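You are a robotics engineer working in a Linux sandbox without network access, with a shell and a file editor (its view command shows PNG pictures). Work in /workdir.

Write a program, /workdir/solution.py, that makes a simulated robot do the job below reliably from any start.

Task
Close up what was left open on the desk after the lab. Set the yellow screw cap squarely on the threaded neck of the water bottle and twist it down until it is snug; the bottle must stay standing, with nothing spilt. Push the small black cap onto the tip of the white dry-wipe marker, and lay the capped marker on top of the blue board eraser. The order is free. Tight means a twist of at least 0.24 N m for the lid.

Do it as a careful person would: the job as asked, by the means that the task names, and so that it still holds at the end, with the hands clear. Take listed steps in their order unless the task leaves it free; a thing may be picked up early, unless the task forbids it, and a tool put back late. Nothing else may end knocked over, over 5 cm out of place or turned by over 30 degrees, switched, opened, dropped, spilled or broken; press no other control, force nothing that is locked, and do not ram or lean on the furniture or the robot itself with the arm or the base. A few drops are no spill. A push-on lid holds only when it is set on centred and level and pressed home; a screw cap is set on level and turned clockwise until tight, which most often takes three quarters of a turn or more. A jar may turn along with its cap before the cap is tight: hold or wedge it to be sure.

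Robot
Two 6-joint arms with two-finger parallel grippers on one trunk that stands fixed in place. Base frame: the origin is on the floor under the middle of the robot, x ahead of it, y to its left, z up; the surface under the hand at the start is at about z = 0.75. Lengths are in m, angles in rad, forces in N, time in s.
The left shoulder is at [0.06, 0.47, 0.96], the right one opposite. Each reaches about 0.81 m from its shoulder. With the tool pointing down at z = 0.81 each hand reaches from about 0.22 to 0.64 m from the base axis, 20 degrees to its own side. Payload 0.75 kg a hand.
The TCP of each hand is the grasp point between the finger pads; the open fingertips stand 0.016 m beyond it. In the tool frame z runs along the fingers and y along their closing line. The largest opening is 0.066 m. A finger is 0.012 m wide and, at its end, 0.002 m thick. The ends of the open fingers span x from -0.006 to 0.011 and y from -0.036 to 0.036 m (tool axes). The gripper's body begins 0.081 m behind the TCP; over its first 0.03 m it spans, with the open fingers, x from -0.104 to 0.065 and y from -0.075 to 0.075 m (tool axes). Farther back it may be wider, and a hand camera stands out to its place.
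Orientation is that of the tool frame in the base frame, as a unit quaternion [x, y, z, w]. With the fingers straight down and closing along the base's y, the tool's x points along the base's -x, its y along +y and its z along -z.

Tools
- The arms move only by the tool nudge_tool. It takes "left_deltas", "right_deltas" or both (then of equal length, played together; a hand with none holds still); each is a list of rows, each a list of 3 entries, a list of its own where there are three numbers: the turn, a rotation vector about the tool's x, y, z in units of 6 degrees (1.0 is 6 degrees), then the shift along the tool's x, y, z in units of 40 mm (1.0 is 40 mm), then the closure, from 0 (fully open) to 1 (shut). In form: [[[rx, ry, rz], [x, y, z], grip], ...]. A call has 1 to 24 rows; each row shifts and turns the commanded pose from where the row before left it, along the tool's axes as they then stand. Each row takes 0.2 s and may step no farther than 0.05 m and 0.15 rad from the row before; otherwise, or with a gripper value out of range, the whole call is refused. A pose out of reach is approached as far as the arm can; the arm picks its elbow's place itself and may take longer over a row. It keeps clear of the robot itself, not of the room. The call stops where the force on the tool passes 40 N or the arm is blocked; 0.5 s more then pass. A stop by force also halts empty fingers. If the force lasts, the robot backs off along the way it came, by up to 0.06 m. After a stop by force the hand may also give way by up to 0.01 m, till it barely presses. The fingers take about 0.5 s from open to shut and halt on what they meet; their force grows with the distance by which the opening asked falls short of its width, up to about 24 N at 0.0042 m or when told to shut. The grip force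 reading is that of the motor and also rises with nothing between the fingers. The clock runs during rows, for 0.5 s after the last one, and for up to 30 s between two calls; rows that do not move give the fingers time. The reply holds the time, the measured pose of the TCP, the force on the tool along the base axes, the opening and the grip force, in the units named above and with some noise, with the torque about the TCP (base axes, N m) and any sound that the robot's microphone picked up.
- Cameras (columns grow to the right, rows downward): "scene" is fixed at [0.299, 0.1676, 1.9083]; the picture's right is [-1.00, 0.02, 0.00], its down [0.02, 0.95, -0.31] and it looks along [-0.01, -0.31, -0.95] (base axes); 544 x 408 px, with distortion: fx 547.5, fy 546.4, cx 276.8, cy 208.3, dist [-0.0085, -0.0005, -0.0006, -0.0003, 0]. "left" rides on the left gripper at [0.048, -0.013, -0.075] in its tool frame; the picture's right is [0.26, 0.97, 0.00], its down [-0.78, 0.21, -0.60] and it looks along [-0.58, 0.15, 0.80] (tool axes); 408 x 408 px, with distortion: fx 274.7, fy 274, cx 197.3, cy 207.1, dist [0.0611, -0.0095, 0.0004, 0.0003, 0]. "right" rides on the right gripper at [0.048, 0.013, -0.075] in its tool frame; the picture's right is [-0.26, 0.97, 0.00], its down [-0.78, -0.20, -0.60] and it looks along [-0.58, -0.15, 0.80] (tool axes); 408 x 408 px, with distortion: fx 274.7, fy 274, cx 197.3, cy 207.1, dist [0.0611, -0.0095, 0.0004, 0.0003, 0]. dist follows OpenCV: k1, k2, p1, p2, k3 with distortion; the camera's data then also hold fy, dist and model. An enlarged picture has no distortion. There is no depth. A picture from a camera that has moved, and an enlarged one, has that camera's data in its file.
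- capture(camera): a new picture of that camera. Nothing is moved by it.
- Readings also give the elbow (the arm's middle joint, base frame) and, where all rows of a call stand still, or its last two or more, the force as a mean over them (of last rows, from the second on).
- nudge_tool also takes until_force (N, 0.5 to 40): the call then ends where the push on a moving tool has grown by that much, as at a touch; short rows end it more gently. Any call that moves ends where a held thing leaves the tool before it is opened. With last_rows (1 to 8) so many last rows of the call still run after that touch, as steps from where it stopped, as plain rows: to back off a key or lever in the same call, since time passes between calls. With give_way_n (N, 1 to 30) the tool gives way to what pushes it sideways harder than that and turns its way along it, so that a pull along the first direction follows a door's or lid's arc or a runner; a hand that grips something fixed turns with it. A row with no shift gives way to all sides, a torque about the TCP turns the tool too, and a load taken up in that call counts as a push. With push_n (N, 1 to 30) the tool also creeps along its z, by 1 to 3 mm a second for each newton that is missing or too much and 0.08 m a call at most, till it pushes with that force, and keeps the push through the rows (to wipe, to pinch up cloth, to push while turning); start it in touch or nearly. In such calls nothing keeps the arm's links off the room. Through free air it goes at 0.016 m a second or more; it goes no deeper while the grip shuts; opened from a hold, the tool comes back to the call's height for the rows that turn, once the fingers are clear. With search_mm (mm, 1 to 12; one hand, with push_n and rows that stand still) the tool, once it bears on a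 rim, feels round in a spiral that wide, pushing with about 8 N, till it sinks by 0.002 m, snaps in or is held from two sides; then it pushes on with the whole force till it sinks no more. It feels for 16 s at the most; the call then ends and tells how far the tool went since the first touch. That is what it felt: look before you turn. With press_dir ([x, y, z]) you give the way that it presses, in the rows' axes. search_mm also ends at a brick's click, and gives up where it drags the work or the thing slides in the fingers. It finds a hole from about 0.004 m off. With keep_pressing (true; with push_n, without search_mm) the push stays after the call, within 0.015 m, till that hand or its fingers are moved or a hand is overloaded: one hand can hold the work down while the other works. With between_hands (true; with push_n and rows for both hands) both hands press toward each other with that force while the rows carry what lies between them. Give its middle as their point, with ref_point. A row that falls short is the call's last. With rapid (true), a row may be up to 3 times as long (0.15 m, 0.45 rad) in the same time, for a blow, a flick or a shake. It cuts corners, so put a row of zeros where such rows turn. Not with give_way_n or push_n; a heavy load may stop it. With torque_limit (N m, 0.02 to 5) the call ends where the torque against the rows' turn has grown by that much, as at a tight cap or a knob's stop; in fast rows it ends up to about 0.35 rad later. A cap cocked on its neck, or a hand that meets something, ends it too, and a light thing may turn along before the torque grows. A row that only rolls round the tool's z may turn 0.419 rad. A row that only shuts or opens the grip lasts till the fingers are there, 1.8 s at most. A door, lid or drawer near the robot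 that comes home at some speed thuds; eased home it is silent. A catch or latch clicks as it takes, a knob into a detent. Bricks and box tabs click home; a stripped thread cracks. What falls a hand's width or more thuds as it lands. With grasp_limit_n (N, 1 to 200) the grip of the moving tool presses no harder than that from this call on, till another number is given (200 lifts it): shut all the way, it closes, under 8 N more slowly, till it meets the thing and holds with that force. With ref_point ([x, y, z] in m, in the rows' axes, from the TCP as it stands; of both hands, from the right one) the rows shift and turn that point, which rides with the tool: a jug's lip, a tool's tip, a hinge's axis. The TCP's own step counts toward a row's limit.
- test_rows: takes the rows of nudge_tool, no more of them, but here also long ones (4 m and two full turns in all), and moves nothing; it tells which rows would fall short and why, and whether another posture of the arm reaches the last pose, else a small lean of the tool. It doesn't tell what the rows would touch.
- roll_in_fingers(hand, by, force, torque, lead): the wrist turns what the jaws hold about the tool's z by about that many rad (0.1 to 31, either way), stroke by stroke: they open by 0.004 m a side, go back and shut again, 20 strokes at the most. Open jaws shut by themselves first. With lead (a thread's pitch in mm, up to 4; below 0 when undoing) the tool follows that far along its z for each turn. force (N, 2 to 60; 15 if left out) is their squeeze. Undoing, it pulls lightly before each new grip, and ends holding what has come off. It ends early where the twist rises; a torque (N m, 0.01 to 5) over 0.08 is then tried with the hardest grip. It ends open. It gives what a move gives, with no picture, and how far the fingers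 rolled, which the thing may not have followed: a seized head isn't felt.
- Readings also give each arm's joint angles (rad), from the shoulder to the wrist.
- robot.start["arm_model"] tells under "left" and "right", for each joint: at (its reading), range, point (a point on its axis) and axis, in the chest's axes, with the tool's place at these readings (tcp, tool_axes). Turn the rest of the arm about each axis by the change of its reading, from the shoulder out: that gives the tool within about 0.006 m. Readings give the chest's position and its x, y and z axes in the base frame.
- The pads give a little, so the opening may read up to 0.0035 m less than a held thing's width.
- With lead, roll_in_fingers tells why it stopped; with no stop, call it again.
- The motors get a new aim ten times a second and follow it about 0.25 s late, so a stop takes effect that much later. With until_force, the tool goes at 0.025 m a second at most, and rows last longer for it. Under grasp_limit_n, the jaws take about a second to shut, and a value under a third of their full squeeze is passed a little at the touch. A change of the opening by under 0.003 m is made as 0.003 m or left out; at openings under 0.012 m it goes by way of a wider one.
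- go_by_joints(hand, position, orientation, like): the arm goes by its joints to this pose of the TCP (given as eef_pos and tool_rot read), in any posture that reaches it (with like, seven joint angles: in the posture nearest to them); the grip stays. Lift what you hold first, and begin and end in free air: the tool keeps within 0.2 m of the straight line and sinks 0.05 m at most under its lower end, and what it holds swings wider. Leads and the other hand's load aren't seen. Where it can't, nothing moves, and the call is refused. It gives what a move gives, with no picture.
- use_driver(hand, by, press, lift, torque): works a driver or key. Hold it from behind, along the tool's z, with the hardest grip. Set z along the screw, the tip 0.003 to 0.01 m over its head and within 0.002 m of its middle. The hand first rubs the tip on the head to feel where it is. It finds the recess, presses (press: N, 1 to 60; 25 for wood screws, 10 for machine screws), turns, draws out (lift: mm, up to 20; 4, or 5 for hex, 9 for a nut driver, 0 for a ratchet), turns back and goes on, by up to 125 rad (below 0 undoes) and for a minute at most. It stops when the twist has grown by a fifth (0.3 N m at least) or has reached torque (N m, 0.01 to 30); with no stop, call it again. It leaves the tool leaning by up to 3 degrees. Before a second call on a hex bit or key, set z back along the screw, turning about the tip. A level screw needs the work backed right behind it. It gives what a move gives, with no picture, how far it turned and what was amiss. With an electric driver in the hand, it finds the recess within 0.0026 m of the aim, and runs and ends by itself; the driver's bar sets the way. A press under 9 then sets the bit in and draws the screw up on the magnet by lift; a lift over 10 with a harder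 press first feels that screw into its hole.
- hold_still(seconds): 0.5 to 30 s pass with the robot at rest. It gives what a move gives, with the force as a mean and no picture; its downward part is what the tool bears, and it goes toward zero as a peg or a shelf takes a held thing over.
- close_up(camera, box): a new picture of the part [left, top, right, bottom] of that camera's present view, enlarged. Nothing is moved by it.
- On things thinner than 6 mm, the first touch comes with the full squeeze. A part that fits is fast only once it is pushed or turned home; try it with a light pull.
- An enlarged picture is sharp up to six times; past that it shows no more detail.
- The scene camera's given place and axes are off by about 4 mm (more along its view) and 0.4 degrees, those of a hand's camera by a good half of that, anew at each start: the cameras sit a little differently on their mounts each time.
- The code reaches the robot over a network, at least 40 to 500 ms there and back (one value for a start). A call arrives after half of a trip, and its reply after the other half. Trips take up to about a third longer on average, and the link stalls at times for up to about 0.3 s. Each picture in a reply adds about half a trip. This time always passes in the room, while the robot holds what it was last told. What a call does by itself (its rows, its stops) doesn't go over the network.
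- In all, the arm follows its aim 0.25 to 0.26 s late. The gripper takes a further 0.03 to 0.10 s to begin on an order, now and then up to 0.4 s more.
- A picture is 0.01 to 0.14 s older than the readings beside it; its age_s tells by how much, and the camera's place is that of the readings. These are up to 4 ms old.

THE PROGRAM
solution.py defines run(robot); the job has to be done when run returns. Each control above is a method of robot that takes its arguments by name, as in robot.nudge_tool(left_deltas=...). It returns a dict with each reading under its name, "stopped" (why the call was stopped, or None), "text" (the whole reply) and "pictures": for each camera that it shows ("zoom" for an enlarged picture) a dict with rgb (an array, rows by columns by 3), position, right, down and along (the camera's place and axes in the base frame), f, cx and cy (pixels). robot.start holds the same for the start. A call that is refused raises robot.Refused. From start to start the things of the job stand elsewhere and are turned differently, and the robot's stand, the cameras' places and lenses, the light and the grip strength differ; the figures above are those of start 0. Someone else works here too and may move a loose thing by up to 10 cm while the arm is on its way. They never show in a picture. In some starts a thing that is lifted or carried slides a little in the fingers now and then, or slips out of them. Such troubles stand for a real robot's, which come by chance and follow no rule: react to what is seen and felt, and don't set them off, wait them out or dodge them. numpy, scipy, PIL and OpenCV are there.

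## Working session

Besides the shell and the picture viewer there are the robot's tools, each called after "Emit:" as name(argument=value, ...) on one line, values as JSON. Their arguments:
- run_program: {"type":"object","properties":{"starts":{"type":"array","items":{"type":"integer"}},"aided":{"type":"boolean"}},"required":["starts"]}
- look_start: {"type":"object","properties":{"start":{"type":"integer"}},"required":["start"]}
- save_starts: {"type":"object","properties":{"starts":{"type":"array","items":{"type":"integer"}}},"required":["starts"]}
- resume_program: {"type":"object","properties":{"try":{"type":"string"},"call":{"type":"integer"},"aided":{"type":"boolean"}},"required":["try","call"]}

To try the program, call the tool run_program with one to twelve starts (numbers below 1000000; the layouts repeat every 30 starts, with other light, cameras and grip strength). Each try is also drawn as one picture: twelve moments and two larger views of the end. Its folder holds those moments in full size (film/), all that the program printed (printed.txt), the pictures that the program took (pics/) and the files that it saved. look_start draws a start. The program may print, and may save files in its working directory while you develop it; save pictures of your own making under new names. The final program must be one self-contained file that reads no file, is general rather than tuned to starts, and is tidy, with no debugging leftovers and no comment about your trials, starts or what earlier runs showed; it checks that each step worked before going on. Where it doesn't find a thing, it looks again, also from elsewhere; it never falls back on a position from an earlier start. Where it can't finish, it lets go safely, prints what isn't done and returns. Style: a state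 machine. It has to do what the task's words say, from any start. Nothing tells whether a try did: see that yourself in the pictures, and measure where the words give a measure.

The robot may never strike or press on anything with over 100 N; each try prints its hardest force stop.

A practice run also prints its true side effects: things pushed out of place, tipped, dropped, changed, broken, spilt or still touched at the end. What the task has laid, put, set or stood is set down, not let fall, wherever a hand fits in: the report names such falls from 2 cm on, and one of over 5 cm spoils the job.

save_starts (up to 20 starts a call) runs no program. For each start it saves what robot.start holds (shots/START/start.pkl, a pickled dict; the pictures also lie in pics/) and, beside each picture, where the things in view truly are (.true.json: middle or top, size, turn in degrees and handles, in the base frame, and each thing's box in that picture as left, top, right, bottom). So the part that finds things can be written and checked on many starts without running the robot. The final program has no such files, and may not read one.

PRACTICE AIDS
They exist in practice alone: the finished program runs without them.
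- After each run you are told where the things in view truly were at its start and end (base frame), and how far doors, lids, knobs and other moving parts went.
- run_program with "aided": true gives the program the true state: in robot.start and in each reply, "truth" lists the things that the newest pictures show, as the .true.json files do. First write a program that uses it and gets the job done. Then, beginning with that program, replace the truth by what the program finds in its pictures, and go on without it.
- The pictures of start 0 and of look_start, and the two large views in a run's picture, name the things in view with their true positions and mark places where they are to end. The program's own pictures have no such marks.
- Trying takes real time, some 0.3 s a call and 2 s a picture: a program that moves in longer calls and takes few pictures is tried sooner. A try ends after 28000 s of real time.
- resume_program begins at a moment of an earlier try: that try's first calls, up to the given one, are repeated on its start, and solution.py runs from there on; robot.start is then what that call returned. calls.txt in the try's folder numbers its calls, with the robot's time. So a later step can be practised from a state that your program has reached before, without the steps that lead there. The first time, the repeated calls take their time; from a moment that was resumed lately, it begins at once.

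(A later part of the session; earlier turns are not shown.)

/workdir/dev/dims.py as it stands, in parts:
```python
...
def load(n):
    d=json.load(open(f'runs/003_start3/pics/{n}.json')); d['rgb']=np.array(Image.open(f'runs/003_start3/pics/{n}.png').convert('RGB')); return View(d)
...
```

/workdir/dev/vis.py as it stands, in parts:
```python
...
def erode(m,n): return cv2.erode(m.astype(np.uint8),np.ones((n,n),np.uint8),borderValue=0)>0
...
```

View /workdir/dev/o.png

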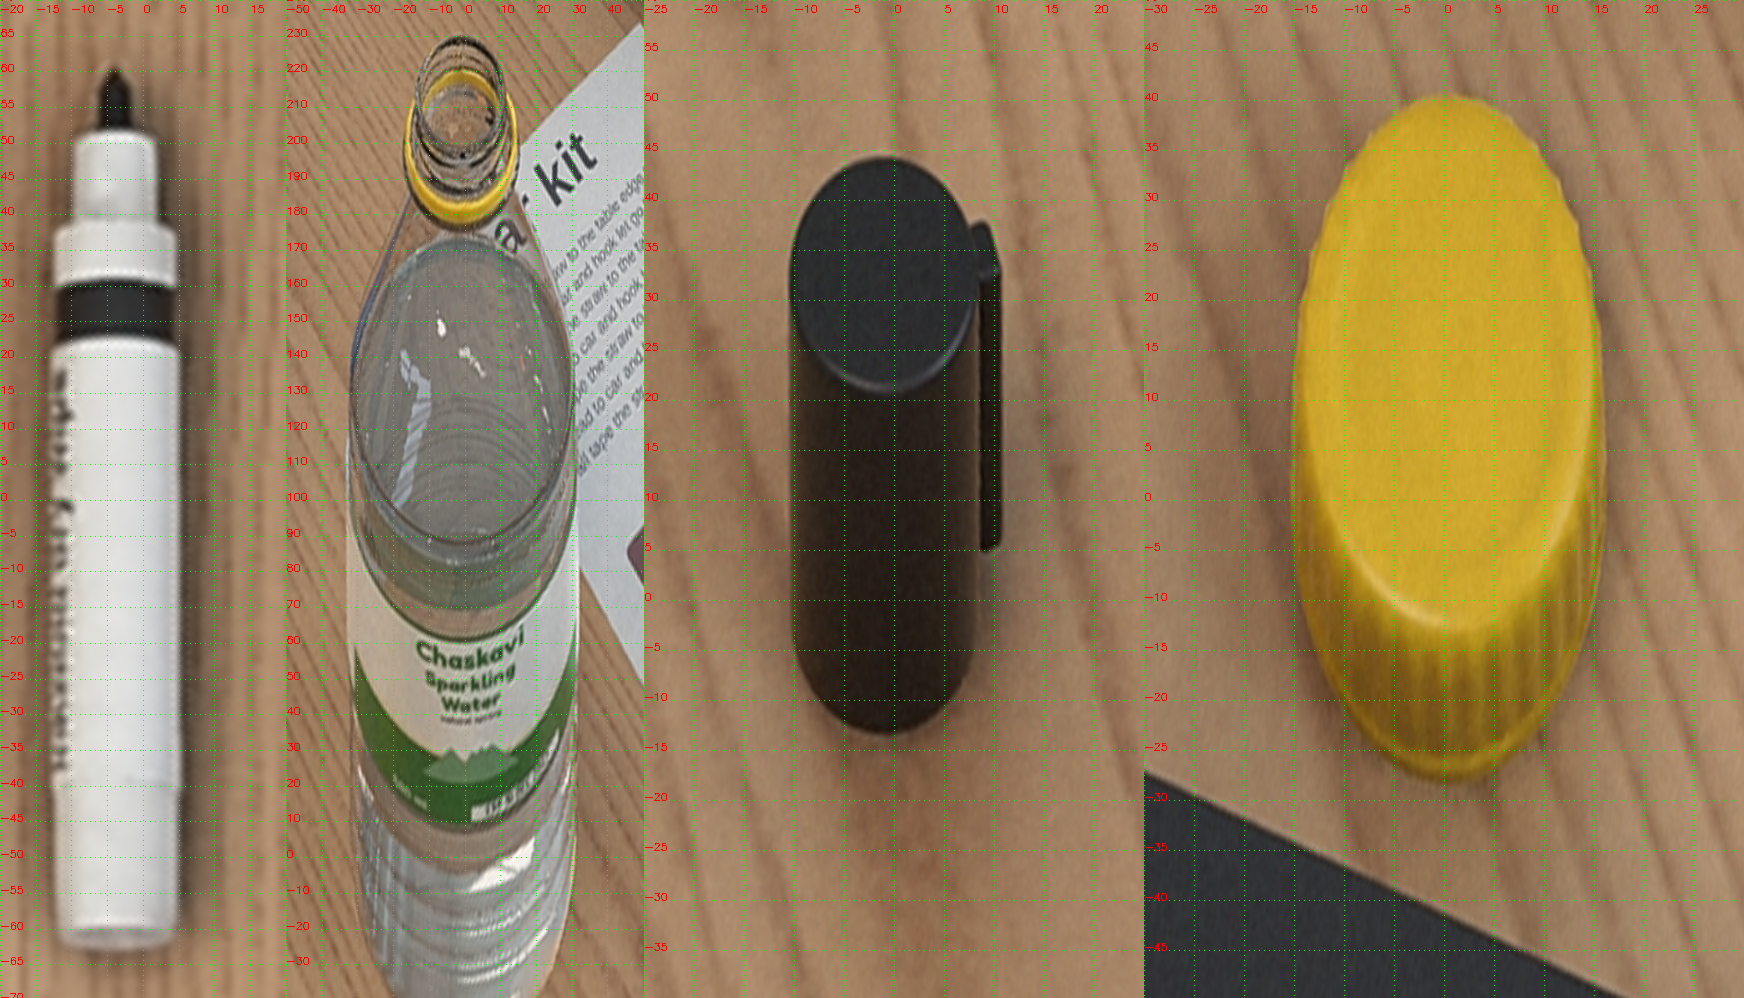

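```bash
mkdir -p /workdir/src; cd /workdir/src; cat > a_geometry.py <<'E'
import cv2
import numpy as np
from scipy.optimize import least_squares
from scipy.spatial.transform import Rotation

MM = 0.001
DEG = np.pi / 180
DESK_Z = 0.75
UP = np.array([0.0, 0.0, 1.0])


class Setback(Exception):
    """A step did not work; the state machine looks again and decides anew."""


# ------------------------------------------------------------------ geometry

def unit(v):
    return np.asarray(v, float) / np.linalg.norm(v)


def flat(v):
    return np.array([v[0], v[1], 0.0])


def heading(angle):
    return np.array([np.cos(angle), np.sin(angle), 0.0])


def azimuth(v):
    return float(np.arctan2(v[1], v[0]))


def wrap(angle):
    return (angle + np.pi) % (2 * np.pi) - np.pi


def angle_between(a, b):
    return float(np.arctan2(np.linalg.norm(np.cross(a, b)), np.dot(a, b)))


def rot_x(a):
    c, s = np.cos(a), np.sin(a)
    return np.array([[1, 0, 0], [0, c, -s], [0, s, c]])


def rot_y(a):
    c, s = np.cos(a), np.sin(a)
    return np.array([[c, 0, s], [0, 1, 0], [-s, 0, c]])


def rot_z(a):
    c, s = np.cos(a), np.sin(a)
    return np.array([[c, -s, 0], [s, c, 0], [0, 0, 1]])


def turn(vector):
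    return cv2.Rodrigues(np.array(vector, float))[0]


def turn_of(matrix):
    return Rotation.from_matrix(matrix).as_rotvec()


def swing(a, b):
    """The least turn that takes direction a to direction b."""
    axis = np.cross(a, b)
    if np.linalg.norm(axis) < 1e-9:
        axis = np.cross(a, np.eye(3)[np.argmin(np.abs(a))])
    return turn(unit(axis) * angle_between(a, b))


def pointing(yaw, lean=0.0, roll=0.0):
    """Tool axes: fingers down, the camera looking toward `yaw`, then leant that way and rolled."""
    return rot_z(yaw) @ rot_y(-lean) @ np.diag([-1.0, 1.0, -1.0]) @ rot_z(roll)


class Pose:
    def __init__(self, p=(0, 0, 0), R=np.eye(3)):
        self.p, self.R = np.array(p, float), np.array(R, float)

    def __matmul__(self, other):
        return Pose(self.p + self.R @ other.p, self.R @ other.R)

    def inverse(self):
        return Pose(-self.R.T @ self.p, self.R.T)

    def place(self, points):
        return np.asarray(points) @ self.R.T + self.p

    def local(self, points):
        return (np.asarray(points) - self.p) @ self.R

    def moved(self, shift, rotation=(0, 0, 0)):
        """Shifted, and turned about its own origin, along the outer frame's axes."""
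        return Pose(self.p + shift, turn(rotation) @ self.R)

    def gap_to(self, other):
        return np.r_[other.p - self.p, turn_of(other.R @ self.R.T)]

    def toward(self, other, share):
        gap = self.gap_to(other) * share
        return self.moved(gap[:3], gap[3:])

    @property
    def axis(self):
        return self.R[:, 2]


# ---------------------------------------------------------------- kinematics

UPPER_ARM = np.array([0.05955, 0.0, 0.3])
FOREARM, HAND = 0.3, 0.1998
JOINT_LOW = np.array([-3.05, -1.81, 0.04, -3.05, -1.83, -3.05])
JOINT_HIGH = np.array([3.05, 1.22, 3.10, 3.05, 2.19, 3.05])


def chain(shoulder, q):
    """The tool's pose, and a point on each joint's axis with that axis."""
    upper = rot_z(q[0]) @ rot_y(q[1])
    elbow = shoulder + upper @ UPPER_ARM
    fore = upper @ rot_y(q[2] - np.pi / 2)
    wrist = elbow + FOREARM * fore[:, 0]
    hand = fore @ rot_x(q[3]) @ rot_y(q[4])
    tool = Pose(wrist + HAND * hand[:, 0], hand @ rot_x(q[5]) @ rot_y(np.pi / 2))
    points = np.array([shoulder, shoulder, elbow, wrist, wrist, wrist])
    axes = np.array([UP, upper[:, 1], upper[:, 1], fore[:, 0], hand[:, 1], hand[:, 0]])
    return tool, points, axes


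def jacobian(shoulder, q):
    tool, points, axes = chain(shoulder, q)
    return np.hstack([np.cross(axes, tool.p - points), axes]).T


def joints_for(shoulder, tool, near=None):
    """Elbow-up joint angles for a tool pose, or None where it is out of reach."""
    w = tool.p - HAND * tool.axis - shoulder
    upper, bend = np.linalg.norm(UPPER_ARM), np.arctan2(UPPER_ARM[0], UPPER_ARM[2])
    cosine = (w @ w - upper ** 2 - FOREARM ** 2) / (2 * upper * FOREARM)
    if abs(cosine) >= 1:
        return None
    elbow = np.arccos(cosine)
    lift = np.arctan2(np.hypot(w[0], w[1]), w[2]) - np.arctan2(
        FOREARM * np.sin(elbow), upper + FOREARM * cosine)
    arm = [azimuth(w), lift - bend, elbow + bend]
    m = (rot_z(arm[0]) @ rot_y(lift + elbow - np.pi / 2)).T @ tool.R @ rot_y(-np.pi / 2)
    roll, pitch = np.arctan2(m[1, 0], -m[2, 0]), np.arccos(np.clip(m[0, 0], -1, 1))
    twist = np.arctan2(m[0, 1], m[0, 2])
    wrists = np.array([[roll, pitch, twist], [wrap(roll + np.pi), -pitch, wrap(twist + np.pi)]])
    distance = np.abs(wrists[:, 0] - (0.0 if near is None else near[3]))
    return np.r_[arm, wrists[np.argmin(distance)]]


E
cat > b_vision.py <<'E'
# ------------------------------------------------------------------ pictures

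class View:
    """An undistorted picture with the pose of its camera."""

    def __init__(self, picture):
        self.K = np.array([[picture["f"], 0, picture["cx"]],
                           [0, picture.get("fy", picture["f"]), picture["cy"]], [0, 0, 1.0]])
        self.rgb = np.ascontiguousarray(picture["rgb"])
        self.size = self.rgb.shape[1::-1]
        if "dist" in picture:
            maps = cv2.initUndistortRectifyMap(self.K, np.array(picture["dist"], float), None,
                                               self.K, self.size, cv2.CV_32FC1)
            self.rgb = cv2.remap(self.rgb, *maps, cv2.INTER_CUBIC)
        axes = np.array([picture["right"], picture["down"], picture["along"]]).T
        self.pose = Pose(picture["position"], Rotation.from_matrix(axes).as_matrix())
        self.hidden = np.zeros(self.size[::-1], bool)

    def project(self, points):
        d = self.pose.local(points) @ self.K.T
        return d[..., :2] / np.maximum(d[..., 2:], 1e-4)

    def rays(self, pixels):
        pixels = np.asarray(pixels, float)
        straight = np.concatenate([pixels, np.ones_like(pixels[..., :1])], -1)
        return straight @ np.linalg.inv(self.K).T @ self.pose.R.T

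    def on_level(self, pixels, z=DESK_Z):
        d = self.rays(pixels)
        return self.pose.p + d * (z - self.pose.p[2]) / np.minimum(d[..., 2:], -1e-6)

    def homography(self, z=DESK_Z):
        x, y, height = self.pose.p
        return self.K @ self.pose.R.T @ np.array([[1, 0, -x], [0, 1, -y], [0, 0, z - height]])

    def pixels(self):
        return np.stack(np.meshgrid(np.arange(self.size[0]), np.arange(self.size[1])), -1)

    def pixel_size(self, point):
        return self.pose.local(point)[2] / self.K[0, 0]

    def shows(self, points, margin=3):
        u = np.round(self.project(np.atleast_2d(points))).astype(int)
        inside = np.all((u >= margin) & (u < np.array(self.size) - margin), -1)
        inside[inside] = ~self.hidden[u[inside, 1], u[inside, 0]]
        return inside

    def hide(self, points, margin):
        """Marks the outline of a convex part as hiding what lies behind it."""
        points = points[self.pose.local(points)[:, 2] > 5 * MM]
        if len(points) >= 3:
            hull = cv2.convexHull(np.clip(self.project(points), -2e4, 2e4).astype(np.int32))
            mask = cv2.fillConvexPoly(np.zeros(self.hidden.shape, np.uint8), hull, 1)
            self.hidden |= grow(mask, 2 * margin + 1)


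def shrink(mask, n):
    return cv2.erode(mask.astype(np.uint8), np.ones((n, n), np.uint8), borderValue=0) > 0


def grow(mask, n):
    return cv2.dilate(mask.astype(np.uint8), np.ones((n, n), np.uint8)) > 0


def blur(image, sigma, mask=None):
    if mask is None:
        return cv2.GaussianBlur(image, (0, 0), sigma)
    weight = mask.astype(np.float32)
    return blur(image * weight, sigma) / (blur(weight, sigma) + 1e-4)


def channels(rgb):
    return np.moveaxis(np.asarray(rgb, np.float32), -1, 0)


def is_wood(rgb):
    r, g, b = channels(blur(rgb, 1.0))
    return (r > 60) & (r - b > 0.13 * r) & (r > 1.04 * g) & (b > 0.3 * r)


def lightness(rgb):
    return np.log(np.maximum(np.asarray(rgb, np.float32) @ np.float32([0.2, 0.45, 0.35]), 0) + 10)


def grain(shade, mask):
    detail = blur(shade, 0.8, mask) - blur(shade, 4.0, mask)
    contrast = np.sqrt(blur(detail * detail, 12, mask) + 0.004 ** 2)
    return np.clip(detail / contrast, -2.5, 2.5) * mask


class DeskMap:
    """The desk top's wood grain seen from above. It tells where a hand camera truly is."""

    CELL, ORIGIN, SIZE = 0.5 * MM, np.array([0.05, -0.7]), (1800, 2000)

    def __init__(self):
        self.to_metres = np.array([[self.CELL, 0, self.ORIGIN[0]],
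                                   [0, self.CELL, self.ORIGIN[1]], [0, 0, 1]])
        self.shade = np.zeros(self.SIZE[::-1], np.float32)
        self.wood = np.zeros(self.SIZE[::-1], bool)

    def add(self, view):
        """Fills in the wood that this view shows and the map lacks."""
        warp = view.homography() @ self.to_metres
        rays = view.rays(view.pixels())
        sharp = (DESK_Z - view.pose.p[2]) / np.minimum(rays[..., 2], -1e-6) < 1.6 * MM * view.K[0, 0]
        usable = shrink(is_wood(view.rgb) & ~view.hidden & sharp, 5).astype(np.uint8)
        wood = cv2.warpPerspective(usable, warp, self.SIZE, flags=cv2.WARP_INVERSE_MAP) > 0
        shade = cv2.warpPerspective(lightness(view.rgb), warp, self.SIZE,
                                    flags=cv2.INTER_CUBIC | cv2.WARP_INVERSE_MAP)
        coarse = blur(shade[::4, ::4].copy(), 5, wood[::4, ::4])
        new = wood & ~self.wood
        self.shade[new] = (shade - cv2.resize(coarse, self.SIZE))[new]
        self.wood |= wood

    def expected(self, view):
        """The grain as this view should show it, and where it is known."""
        warp = view.homography() @ self.to_metres
        triple = np.array([[3, 0, 1], [0, 3, 1], [0, 0, 1.0]])
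        large = cv2.warpPerspective(self.shade, triple @ warp, (3 * view.size[0], 3 * view.size[1]))
        shade = cv2.resize(large, view.size, interpolation=cv2.INTER_AREA)
        known = cv2.warpPerspective(self.wood.astype(np.uint8), warp, view.size,
                                    flags=cv2.INTER_NEAREST) > 0
        rays = view.rays(view.pixels())
        known &= rays[..., 2] < -0.25 * np.linalg.norm(rays, axis=-1)
        return grain(shade, known), known

    def match_patches(self, view, seen, wood, reach, half=18, step=14):
        """Moves the view's pose to where most patches of grain agree; gives their number."""
        expected = np.pad(self.expected(view)[0], reach)
        cover = cv2.blur(wood.astype(np.float32), (2 * half + 1,) * 2)
        pairs = []
        for y in range(half, view.size[1] - half, step):
            for x in range(half, view.size[0] - half, step):
                if cover[y, x] < 0.85:
                    continue
                patch = seen[y - half:y + half + 1, x - half:x + half + 1]
                window = expected[y - half:y + half + 2 * reach + 1, x - half:x + half + 2 * reach + 1]
                score = cv2.matchTemplate(window, patch, cv2.TM_CCORR) / ((patch * patch).sum() + 1)
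                row, column = np.unravel_index(score.argmax(), score.shape)
                if score[row, column] > 0.35:
                    pairs.append((x, y, x + column - reach, y + row - reach))
        if len(pairs) < 12:
            return 0
        pairs = np.array(pairs, float)
        pixels, points = pairs[:, :2].copy(), view.on_level(pairs[:, 2:])
        found, _, _, agreeing = cv2.solvePnPRansac(
            points, pixels, view.K, None, iterationsCount=1500, reprojectionError=2.0,
            confidence=0.9999, flags=cv2.SOLVEPNP_AP3P)
        if not found or len(agreeing) < 10:
            return 0
        pixels, points, start = pixels[agreeing.ravel()], points[agreeing.ravel()], view.pose

        def misfit(x):
            view.pose = start.moved(x[:3], x[3:])
            return np.r_[(view.project(points) - pixels).ravel(), x[:3] / 0.01, x[3:] / 0.05]

        misfit(least_squares(misfit, np.zeros(6)).x)
        return len(agreeing)

    def align(self, view, seen, wood):
        """Polishes the view's pose pixel by pixel; gives its covariance, or None on a poor match."""
        local = view.rays(view.pixels()) @ view.pose.R
        seen_slope = np.gradient(seen)
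        for _ in range(6):
            expected, known = self.expected(view)
            use = shrink(known & wood, 3)
            if use.sum() < 5000:
                return None
            likeness = blur(expected * seen, 8, use) / np.sqrt(
                blur(expected ** 2, 8, use) * blur(seen ** 2, 8, use) + 1e-6)
            x, y = local[use, 0], local[use, 1]
            nearness = local[use] @ view.pose.R[2] / (DESK_Z - view.pose.p[2])
            zero = np.zeros_like(x)
            across = np.stack([nearness, zero, -x * nearness, -x * y, 1 + x * x, -y], -1)
            along = np.stack([zero, nearness, -y * nearness, -1 - y * y, x * y, x], -1)
            first, second = (view.K[0, 0] * (gx[use, None] * across + gy[use, None] * along)
                             for gy, gx in (np.gradient(expected), seen_slope))
            weight = np.clip(likeness[use, None], 0, 1) ** 3
            normal = (first * weight).T @ second
            normal = (normal + normal.T) / 2
            if np.linalg.eigvalsh(normal)[0] <= 0:
                return None
            step = np.linalg.solve(normal, ((first + second) / 2 * weight).T @ (seen - expected)[use])
            view.pose = view.pose.moved(view.pose.R @ step[:3], view.pose.R @ step[3:])
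            if np.abs(step).max() < 1e-4:
                break
        good = likeness[use] > 0.6
        if good.mean() < 0.45 or good.sum() < 4000:
            return None
        axes = np.kron(np.eye(2), view.pose.R)
        return 10 * axes @ np.linalg.inv(normal) @ axes.T

    def locate(self, view):
        """Corrects the view's pose in place; gives its covariance, or None and leaves the pose."""
        wood = shrink(is_wood(view.rgb) & ~view.hidden, 7)
        seen, guess = grain(lightness(view.rgb), wood), view.pose
        for reaches in ((6,), (45, 6)):
            if all(self.match_patches(view, seen, wood, reach) for reach in reaches):
                covariance = self.align(view, seen, wood)
                if covariance is not None:
                    return covariance
            view.pose = guess
        return None


# ----------------------------------------------------------- fitting outlines

def yellowness(rgb):
    r, g, b = channels(rgb)
    return (np.minimum(r, 1.25 * g) - b - 1.5 * np.maximum(r - 1.25 * g, 0)) / (r + b + 30)


def blueness(rgb):
    r, _, b = channels(rgb)
    return (b - r) / (r + b + 30)


def whiteness(rgb):
    r, _, b = channels(rgb)
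    return 0.5 * np.log(np.maximum(b, 0) + 10) - np.abs(r - b) / (r + b + 30) * 2


def blackness(rgb):
    return -0.5 * np.log(np.maximum(channels(rgb)[0], 0) + 15)


def ring(radius, z, n=48):
    a = np.linspace(0, 2 * np.pi, n, endpoint=False)
    return np.stack([radius * np.cos(a), radius * np.sin(a), np.full(n, z)], -1)


def turned(*profile):
    """Points on a round body about z, from (radius, z) pairs in millimetres."""
    return np.vstack([ring(r * MM, z * MM) for r, z in profile])


def outline(view, pose, body, spacing=2.5):
    """Points of a convex body that lie on its outline in the view, with the outward normals."""
    pixels = view.project(pose.place(body))
    order = cv2.convexHull(pixels.astype(np.float32), returnPoints=False).ravel()
    order = np.r_[order, order[0]]
    sides = np.diff(pixels[order], axis=0)
    lengths = np.linalg.norm(sides, axis=1) + 1e-9
    ends = np.cumsum(lengths)
    at = np.linspace(0, ends[-1], int(np.clip(ends[-1] / spacing, 24, 220)), endpoint=False)
    side = np.searchsorted(ends, at, side="right")
    share = (1 - (ends[side] - at) / lengths[side])[:, None]
    points = body[order[side]] * (1 - share) + body[order[side + 1]] * share
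    normals = np.stack([sides[side, 1], -sides[side, 0]], -1) / lengths[side, None]
    outward = np.sum(normals * (pixels[order[side]] - pixels.mean(0)), 1) > 0
    return points, np.where(outward[:, None], normals, -normals)


def find_edges(view, pixels, normals, score, reach, least):
    """How far along each normal the score falls off; NaN where it shows no such edge."""
    steps = np.arange(-2 * reach - 7, 2 * reach + 8) / 2
    at = (pixels[:, None] + normals[:, None] * steps[:, None]).astype(np.float32)
    colours = cv2.remap(view.rgb.astype(np.float32), at[..., 0], at[..., 1], cv2.INTER_LINEAR)
    blocked = cv2.remap(view.hidden.astype(np.uint8), at[..., 0], at[..., 1], cv2.INTER_NEAREST,
                        borderValue=1)
    value = score(colours)
    fall = (value[:, 2:-12] + value[:, 4:-10] - value[:, 10:-4] - value[:, 12:-2]) / 2
    fall[grow_along(blocked, 9)[:, 7:-7]] = 0
    best = np.argmax(fall * np.exp(-0.5 * (steps[7:-7] / (1.2 * reach + 1)) ** 2), axis=1)
    rows = np.arange(len(best))
    window = colours[rows[:, None], best[:, None] + np.arange(1, 14)]
    inner, outer = window[:, :2].mean(1), window[:, -2:].mean(1)
    contrast = inner - outer
    share = np.einsum("nkc,nc->nk", window - outer[:, None], contrast) / (
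        np.sum(contrast ** 2, 1, keepdims=True) + 1)
    offset = steps[best + 7] + (np.clip(share, 0, 1).sum(1) - 6.5) / 2
    return np.where(fall[rows, best] > least, offset, np.nan)


def grow_along(mask, n):
    return cv2.dilate(mask.astype(np.uint8), np.ones((1, n), np.uint8)) > 0


class Fit:
    """A fitted pose, the share of the outline in sight, and the share of that which agreed."""

    def __init__(self, pose, in_sight=0.0, agreed=0.0):
        self.pose, self.in_sight, self.agreed = pose, in_sight, agreed

    def holds(self, in_sight=0.5, agreed=0.6):
        return self.in_sight >= in_sight and self.agreed >= agreed


def fit_outline(views, parts, pose_of, spread, search):
    """Fits the pose `pose_of(x)` so that the parts' outlines lie on edges in the views.

    A part is (body, score, least fall, filter of its outline's points); `spread` tells how far
    each x may be from zero and `search` how far, in metres, an edge may be from its place.
    """
    x = np.zeros(len(spread))
    for search_share in (1.0, 0.5, 0.25, 0.0, 0.0):
        pose, found, total, in_sight = pose_of(x), [], 0, 0
        for view in views:
            if view.pose.local(pose.p)[2] < 0.02:
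                continue
            size = view.pixel_size(pose.p)
            reach = int(np.clip(search * search_share / size, 2, 40))
            for body, score, least, keep in parts:
                points, normals = outline(view, pose, body)
                if keep is not None:
                    points, normals = points[keep(points)], normals[keep(points)]
                total += len(points)
                shown = view.shows(pose.place(points)) if len(points) else np.zeros(0, bool)
                if not shown.any():
                    continue
                points, normals = points[shown], normals[shown]
                pixels = view.project(pose.place(points))
                offset = find_edges(view, pixels, normals, score, reach, least)
                ok = ~np.isnan(offset)
                in_sight += len(points)
                found.append((view, points[ok], normals[ok], pixels[ok] + normals[ok] * offset[ok, None],
                              max(0.5, 0.25 * MM / size)))
        if sum(len(entry[1]) for entry in found) < 8:
            return Fit(pose)

        def distances(y):
            placed = pose_of(y)
            return np.concatenate([np.sum((v.project(placed.place(p)) - e) * n, 1) / noise
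                                   for v, p, n, e, noise in found])

        softness = 1 + 6 * search_share

        def misfit(y):
            d = distances(y)
            return np.r_[np.sign(d) * softness * np.sqrt(np.log1p((d / softness) ** 2)), y / spread]

        x = least_squares(misfit, x, x_scale=spread, max_nfev=25).x
    return Fit(pose_of(x), in_sight / total, float(np.sum(np.abs(distances(x)) < 2.2)) / in_sight)


E
cat > c_arm.py <<'E'
# ---------------------------------------------------------------------- arms

FULL_OPENING = 0.066
FINGERTIP = 0.016
CAMERA_SEAT = {
    "left": Pose([0.048, -0.013, -0.075], [[0.2566, -0.7762, -0.5759], [0.9665, 0.2061, 0.1529],
                                           [0.0, -0.5958, 0.8031]]),
    "right": Pose([0.048, 0.013, -0.075], [[-0.2566, -0.7762, -0.5759], [0.9665, -0.2061, -0.1529],
                                           [0.0, -0.5958, 0.8031]]),
}


def finger_shape(side, opening):
    """Corner points of one finger in the tool frame."""
    sections = ((16, -1.3, 8.8, 0, 2), (-10, -9, 17, 2, 13), (-46, -28, 33, 5, 26), (-72, -20, 22, 5, 26))
    return np.array([[x * MM, side * (opening / 2 + y * MM), z * MM]
                     for z, x0, x1, y0, y1 in sections for x in (x0, x1) for y in (y0, y1)])


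class ArmModel:
    """Learns from located pictures where the tool truly is for given joint readings.

    The unknowns are the frame's shift and turn, the joints' zero errors, their sag under the
    arm's weight, and a small error of the tool frame.
    """

    SPREAD = np.r_[[0.008] * 3, [0.008] * 3, [0.015] * 3, [0.04] * 3, 0.002, 0.002, 0.02, 0.02,
                   [0.001] * 3, [0.005] * 3]
    NOISE = np.diag(np.r_[[0.35 * MM] * 3, [0.1 * DEG] * 3] ** 2)

    def __init__(self, shoulder):
        self.shoulder = shoulder
        self.x, self.covariance = np.zeros(len(self.SPREAD)), np.diag(self.SPREAD ** 2)
        self.last_q, self.last_rest = np.zeros(6), np.zeros(6)

    def smooth(self, q, x):
        tool, points, axes = chain(self.shoulder, q)
        masses = np.array([(points[1] + points[2]) / 2, (points[2] + points[3]) / 2,
                           points[3] + 0.08 * tool.axis])
        true_q = q + x[6:12]
        for joint, first, give in zip((1, 2, 3, 4), (0, 1, 2, 2), x[12:16]):
            lever = (masses[first:] - points[joint]).sum(0)
            true_q[joint] += give * 8.0 * (lever[0] * axes[joint, 1] - lever[1] * axes[joint, 0])
        pose = chain(self.shoulder, true_q)[0] @ Pose(x[16:19], turn(x[19:22]))
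        middle, frame_turn = np.array([0.4, -0.2, DESK_Z]), turn(x[3:6])
        return Pose(middle + x[:3] + frame_turn @ (pose.p - middle), frame_turn @ pose.R)

    def tool(self, q):
        rest = self.last_rest * np.exp(-np.sum((q - self.last_q) ** 2) / 0.6 ** 2)
        return self.smooth(q, self.x).moved(rest[:3], rest[3:])

    def joints(self, tool, near=None):
        """The joint readings at which the tool truly stands at this pose, or None."""
        q = joints_for(self.shoulder, tool, near)
        if q is None:
            return None
        for _ in range(6):
            gap = self.tool(q).gap_to(tool)
            if np.abs(gap).max() < 1e-4:
                break
            q = q + damped_step(jacobian(self.shoulder, q), gap, 0.004)
        return q

    def learn(self, q, tool, covariance):
        """Takes in a measured tool pose, unless it contradicts all that is known."""
        expected = self.smooth(q, self.x)
        slopes = np.array([expected.gap_to(self.smooth(q, self.x + 1e-4 * e)) / 1e-4
                           for e in np.eye(len(self.x))]).T
        spread = slopes @ self.covariance @ slopes.T + self.NOISE + covariance
        surprise = expected.gap_to(tool)
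        if surprise @ np.linalg.solve(spread + 60 * self.NOISE, surprise) > 40:
            return False
        gain = self.covariance @ slopes.T @ np.linalg.inv(spread)
        self.x = self.x + gain @ surprise
        self.covariance = self.covariance - gain @ slopes @ self.covariance
        rest = self.smooth(q, self.x).gap_to(tool)
        self.last_q, self.last_rest = q, 4 * self.NOISE @ np.linalg.solve(4 * self.NOISE + covariance, rest)
        return True


def damped_step(slopes, gap, damping):
    weight = np.r_[1, 1, 1, 0.2, 0.2, 0.2]
    a = slopes * weight[:, None]
    return np.linalg.solve(a.T @ a + damping ** 2 * np.eye(6), a.T @ (gap * weight))


class Arm:
    """One arm, moved in true coordinates, with its joints' friction made up for."""

    LEAD = np.array([[-2, -30, -11, -8, -11, -9], [2, 2, 8, 8, 1, 4]]) * 1e-3
    STIFFNESS = np.array([400.0, 250.0, 250.0, 60.0, 60.0, 30.0])

    def __init__(self, robot, side, desk):
        self.robot, self.side, self.desk = robot, side, desk
        start, model = robot.start, robot.start["arm_model"][side]
        self.shoulder = np.array(start["chest position"]).round(2) + model["point"][1]
        self.signs = np.ones(6) if model["axis"][0][2] > 0 else np.array([-1, 1, 1, -1, 1, -1.0])
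        self.model = ArmModel(self.shoulder)
        self.camera = CAMERA_SEAT[side]
        self.lead = self.LEAD.copy()
        self.closure = 0.0
        self.read(start)
        self.command = self.q.copy()
        self.sent = chain(self.shoulder, self.q)[0]
        self.load = np.zeros(6)

    def read(self, reply):
        self.reply = reply
        rough = np.array(reply[self.side + "_joint angles"])[[0, 1, 3, 4, 5, 6]] * self.signs
        self.measured = Pose(reply[self.side + "_eef_pos"],
                             Rotation.from_quat(reply[self.side + "_tool_rot"]).as_matrix())
        gap = chain(self.shoulder, rough)[0].gap_to(self.measured)
        self.q = rough + damped_step(jacobian(self.shoulder, rough), gap, 0.04)
        self.opening = reply[self.side + "_width"]
        self.force = np.array(reply[self.side + "_force"])

    @property
    def pose(self):
        return self.model.tool(self.q)

    def reset_command(self):
        self.command, self.sent, self.load = self.q.copy(), self.measured, np.zeros(6)

    def rows_to(self, commands):
        rows = []
        for q in commands:
            goal = chain(self.shoulder, q)[0]
            gap = self.sent.gap_to(goal)
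            count = int(max(np.linalg.norm(gap[:3]) / 0.048, np.linalg.norm(gap[3:]) / 0.145)) + 1
            for left in range(count, 0, -1):
                following = self.sent.toward(goal, 1 / left)
                step = self.sent.inverse() @ following
                rows.append([(turn_of(step.R) / (6 * DEG)).tolist(), (step.p / 0.04).tolist(), self.closure])
                self.sent = following
            self.command = q
        return rows

    def still(self, count):
        return [[[0, 0, 0], [0, 0, 0], self.closure]] * count

    def play(self, rows, **options):
        """Plays rows; tells whether they all ran."""
        for first in range(0, len(rows), 24):
            reply = self.robot.nudge_tool(**{self.side + "_deltas": rows[first:first + 24]}, **options)
            self.read(reply)
            if reply["stopped"] or "out of reach" in reply["text"]:
                self.reset_command()
                return False
        return True

    def commands_along(self, path, push=None):
        """Commands that make the joints follow `path` in spite of friction, bearing on with `push`."""
        offset, previous, ways, commands = self.command - self.q - self.load, self.q, np.zeros(6), []
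        start_load = self.load
        self.load = np.zeros(6) if push is None else \
            jacobian(self.shoulder, path[-1])[:3].T @ push / self.STIFFNESS
        least = np.array([0.6, 0.8, 1.0, 3.0, 2.0, 3.0]) * 1e-3
        for index, q in enumerate(path):
            way = np.where(np.abs(q - previous) > least, np.sign(q - previous), 0)
            previous, ways = np.where(way != 0, q, previous), np.where(way != 0, way, ways)
            resting = np.clip(offset, self.lead[0] + 2 * least, np.maximum(self.lead[1] - 2 * least,
                                                                           self.lead[0] + 2 * least))
            offset = np.where(ways > 0, self.lead[1], np.where(ways < 0, self.lead[0], resting))
            share = (index + 1) / len(path)
            commands.append(previous + offset + start_load + share * (self.load - start_load))
        return commands, ways

    def follow(self, path, push=None, learn=True, **options):
        """Moves through joint angles, and learns the friction from where the joints come to rest."""
        before = self.q
        commands, ways = self.commands_along(path, push)
        if not self.play(self.rows_to(commands) + self.still(1), **options):
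            return False
        if learn and push is None:
            for joint in np.flatnonzero(ways):
                side = int(ways[joint] > 0)
                lead = self.command[joint] - self.q[joint]
                if abs(self.q[joint] - before[joint]) < 0.3 * min(abs(path[-1][joint] - before[joint]), 0.01):
                    lead += 0.002 * ways[joint]
                self.lead[side, joint] = np.clip(lead, self.LEAD[side, joint] - 0.025,
                                                 self.LEAD[side, joint] + 0.025)
        return True

    def line(self, goal, step=0.03, start=None, near=None):
        """Joint angles along the straight way to a tool pose."""
        start, q = start or self.pose, self.q if near is None else near
        gap, path = start.gap_to(goal), []
        count = int(max(np.linalg.norm(gap[:3]) / step, np.linalg.norm(gap[3:]) / (4 * step))) + 1
        for index in range(count):
            q = self.model.joints(start.toward(goal, (index + 1) / count), q)
            if q is None or np.any(q < JOINT_LOW + 0.03) or np.any(q > JOINT_HIGH - 0.03):
                raise Setback(f"the {self.side} arm cannot reach a pose")
            path.append(q)
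        return path

    def move(self, goal, step=0.03, **options):
        return self.follow(self.line(goal, step), **options)

    def settle(self, goal, within=0.6 * MM, tries=6):
        """Corrects the pose until the tool stands within so much of the goal."""
        for _ in range(tries):
            gap = self.pose.gap_to(goal)
            if np.linalg.norm(gap[:3]) < within and np.linalg.norm(gap[3:]) < max(within / 0.06, 0.5 * DEG):
                return True
            self.move(goal, 0.01)
        return False

    def grip(self, opening, limit=200):
        self.closure = float(np.clip(1 - opening / FULL_OPENING, 0, 1))
        self.play(self.still(3), grasp_limit_n=limit)

    def picture(self, around=None, width=None):
        """A picture of this hand's camera, placed by the model; enlarged around a point if given."""
        whole = self.robot.start["pictures"][self.side]
        size = np.array(whole["rgb"].shape[1::-1])
        box, camera = np.r_[0, 0, size], self.pose @ self.camera
        if around is not None:
            x, y, z = camera.local(around)
            half = np.clip(whole["f"] * width / 2 / max(z, 0.02), size[0] / 12, size[0] / 2)
            middle = np.clip(np.array([x, y]) / max(z, 0.02) * whole["f"] + [whole["cx"], whole["cy"]],
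                             half, size - half)
            box = np.r_[middle - half, middle + half]
        view = View(self.robot.close_up(camera=self.side, box=[int(v) for v in box])["pictures"]["zoom"])
        view.pose = camera
        return view

    def hide_fingers(self, view):
        tool = view.pose @ self.camera.inverse()
        for side in (-1, 1):
            view.hide(tool.place(finger_shape(side, self.opening)), int(1 + view.K[0, 0] / 200))

    def look(self, around=None, width=None):
        """Takes a picture. A whole picture also finds the hand's true pose on the desk map."""
        view = self.picture(around, width)
        self.hide_fingers(view)
        if around is None:
            covariance = self.desk.locate(view)
            view.located = covariance is not None and self.take_in(view, covariance)
            if not view.located:
                view.pose = self.pose @ self.camera
        return view

    def take_in(self, view, covariance):
        tool = view.pose @ self.camera.inverse()
        lever = np.eye(6)
        lever[:3, 3:] = np.cross(tool.p - view.pose.p, np.eye(3))
        return self.model.learn(self.q, tool, lever @ covariance @ lever.T)

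    def seat_camera(self):
        """Finds how the camera truly sits on the hand, from the open fingertips in its picture."""
        view, nominal = self.picture(), CAMERA_SEAT[self.side]
        view.pose = nominal
        far = np.sign(-nominal.p[1])
        parts = []
        for side, (inner, outer) in ((far, (-4.6, 14.4)), (-far, (-3.0, 17.0))):
            corners = [(-1.2, 16), (8.8, 16), (outer, 0), (inner, 0)]
            body = np.array([[x * MM, side * self.opening / 2, z * MM] for x, z in corners])
            parts.append((body, blackness, 0.12, lambda points: points[:, 2] > 2 * MM))
        fit = fit_outline([view], parts, lambda x: Pose(x[:3], turn(x[3:])),
                          np.r_[[4 * MM] * 3, [0.1 * DEG] * 3], 7 * MM)
        if fit.holds(0.9, 0.6):
            self.camera = fit.pose.inverse() @ nominal
        return fit


E
cd /workdir; cat > dev/build.sh <<'E'
#!/bin/bash
cat /workdir/src/[a-z]_*.py > /workdir/dev/core.py
E
chmod +x dev/build.sh; dev/build.sh
cat > dev/fing2.py <<'E'
import sys,pickle; sys.path.insert(0,'/workdir/dev')
from core import *
from PIL import Image
np.set_printoptions(precision=2,suppress=True,linewidth=200)
class Fake:
    def __init__(s,st): s.start=st
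    def close_up(s,camera,box): return {'pictures':{'zoom':s.start['pictures'][camera]}}
for side in('left','right'):
  X=[];ims=[]
  for i in range(40):
    s=pickle.load(open(f'shots/{i}/start.pkl','rb')); a=Arm(Fake(s),side,None)
    f=a.seat_camera(); X.append(np.r_[f.pose.p*1000,turn_of(f.pose.R)/DEG,f.in_sight,f.agreed])
    if f.agreed>0.6:
      v=View(s['pictures'][side]); v.pose=a.camera; o=[]
      for sd in (1,-1):
        xs=np.arange(-0.02,0.03,0.0001); zs=np.arange(-0.02,0.025,0.0001); Xg,Z=np.meshgrid(xs,zs)
        uv=v.project(np.stack([Xg,np.full_like(Xg,sd*0.033),Z],-1)).astype(np.float32)
        o.append(cv2.remap(v.rgb[...,0].astype(np.float32),uv[...,0],uv[...,1],cv2.INTER_CUBIC))
      ims.append(o)
  X=np.array(X); ok=X[:,7]>0.6; print(side,ok.sum(),'mean',X[ok].mean(0),'std',X[ok].std(0)); print(X[:9])
  for k,sd in enumerate((1,-1)):
    m=np.percentile(np.array(ims)[:,k],70,axis=0); th=(np.median(m[280:320,220:260])+np.median(m[400:440,100:300]))/2
    print(sd,[(z,)+tuple(np.round(xs[np.where(m[int(round((z/1000+0.02)/0.0001))]<th)[0][[0,-1]]]*1000,1).tolist()) for z in (-10,0,8,14)],[round(zs[np.where(m[:,int((x+0.02)/0.0001)]<th)[0][-1]]*1000,1).item() for x in (0.001,0.004,0.007)])
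E
python3 dev/fing2.py
```

```text
left 40 mean [ 0.43 -0.6   0.11  0.    0.01 -0.02  1.    0.94] std [1.64 1.2  2.41 0.03 0.   0.04 0.   0.02]
[[-2.23 -0.69  1.39 -0.02  0.01  0.01  1.    0.96]
 [ 0.54  0.46  0.96 -0.03  0.01  0.03  1.    0.93]
 [-2.56 -1.54  0.33  0.02  0.   -0.04  1.    0.95]
 [-0.88 -1.17  3.15  0.05  0.   -0.08  1.    0.96]
 [ 2.79 -0.13 -0.64 -0.03  0.01  0.04  1.    0.95]
 [ 0.83 -0.67 -2.96 -0.01  0.01 -0.01  1.    0.95]
 [ 0.11  1.51  2.8  -0.03  0.01  0.04  1.    0.96]
 [-1.39 -0.28  4.04 -0.03  0.01  0.04  1.    0.94]
 [-0.04 -0.84 -2.23  0.06  0.01 -0.1   1.    0.91]]
1 [(-10, -6.7, 16.9), (0, -4.6, 13.9), (8, -2.8, 11.6), (14, -1.5, 9.6)] [16.1, 16.0, 16.0]
-1 [(-10, -3.3, 29.9), (0, -2.5, 29.9), (8, -1.7, 29.9), (14, -1.2, 29.9)] [16.2, 16.3, 16.2]
right 39 mean [0.1  0.48 1.01 0.01 0.01 0.01 1.   0.84] std [2.11 1.62 2.98 0.02 0.   0.03 0.   0.1 ]
[[ 2.17  2.43 -0.3  -0.01  0.01  0.04  1.    0.95]
 [ 2.38  0.19 -2.83 -0.    0.    0.03  1.    0.64]
 [-0.04 -0.65 -1.74  0.03  0.01 -0.02  1.    0.88]
 [ 2.31 -2.25  3.13  0.03  0.   -0.05  1.    0.91]
 [ 0.75  0.44  1.54  0.02  0.01 -0.01  1.    0.85]
 [-2.12 -0.89  2.26  0.01  0.01  0.02  1.    0.91]
 [-0.12 -0.01  3.09  0.03  0.01 -0.04  1.    0.85]
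 [-6.59  4.1  14.08  0.02  0.   -0.02  1.    0.63]
 [-2.8   2.33  7.95  0.01  0.   -0.01  1.    0.64]]
1 [(-10, -3.3, 18.1), (0, -2.5, 14.9), (8, -1.9, 12.1), (14, -1.4, 9.7)] [16.3, 16.2, 16.0]
-1 [(-10, -20.0, 17.0), (0, -20.0, 13.9), (8, -20.0, 11.6), (14, -20.0, 9.6)] [16.0, 16.0, 15.9]
```

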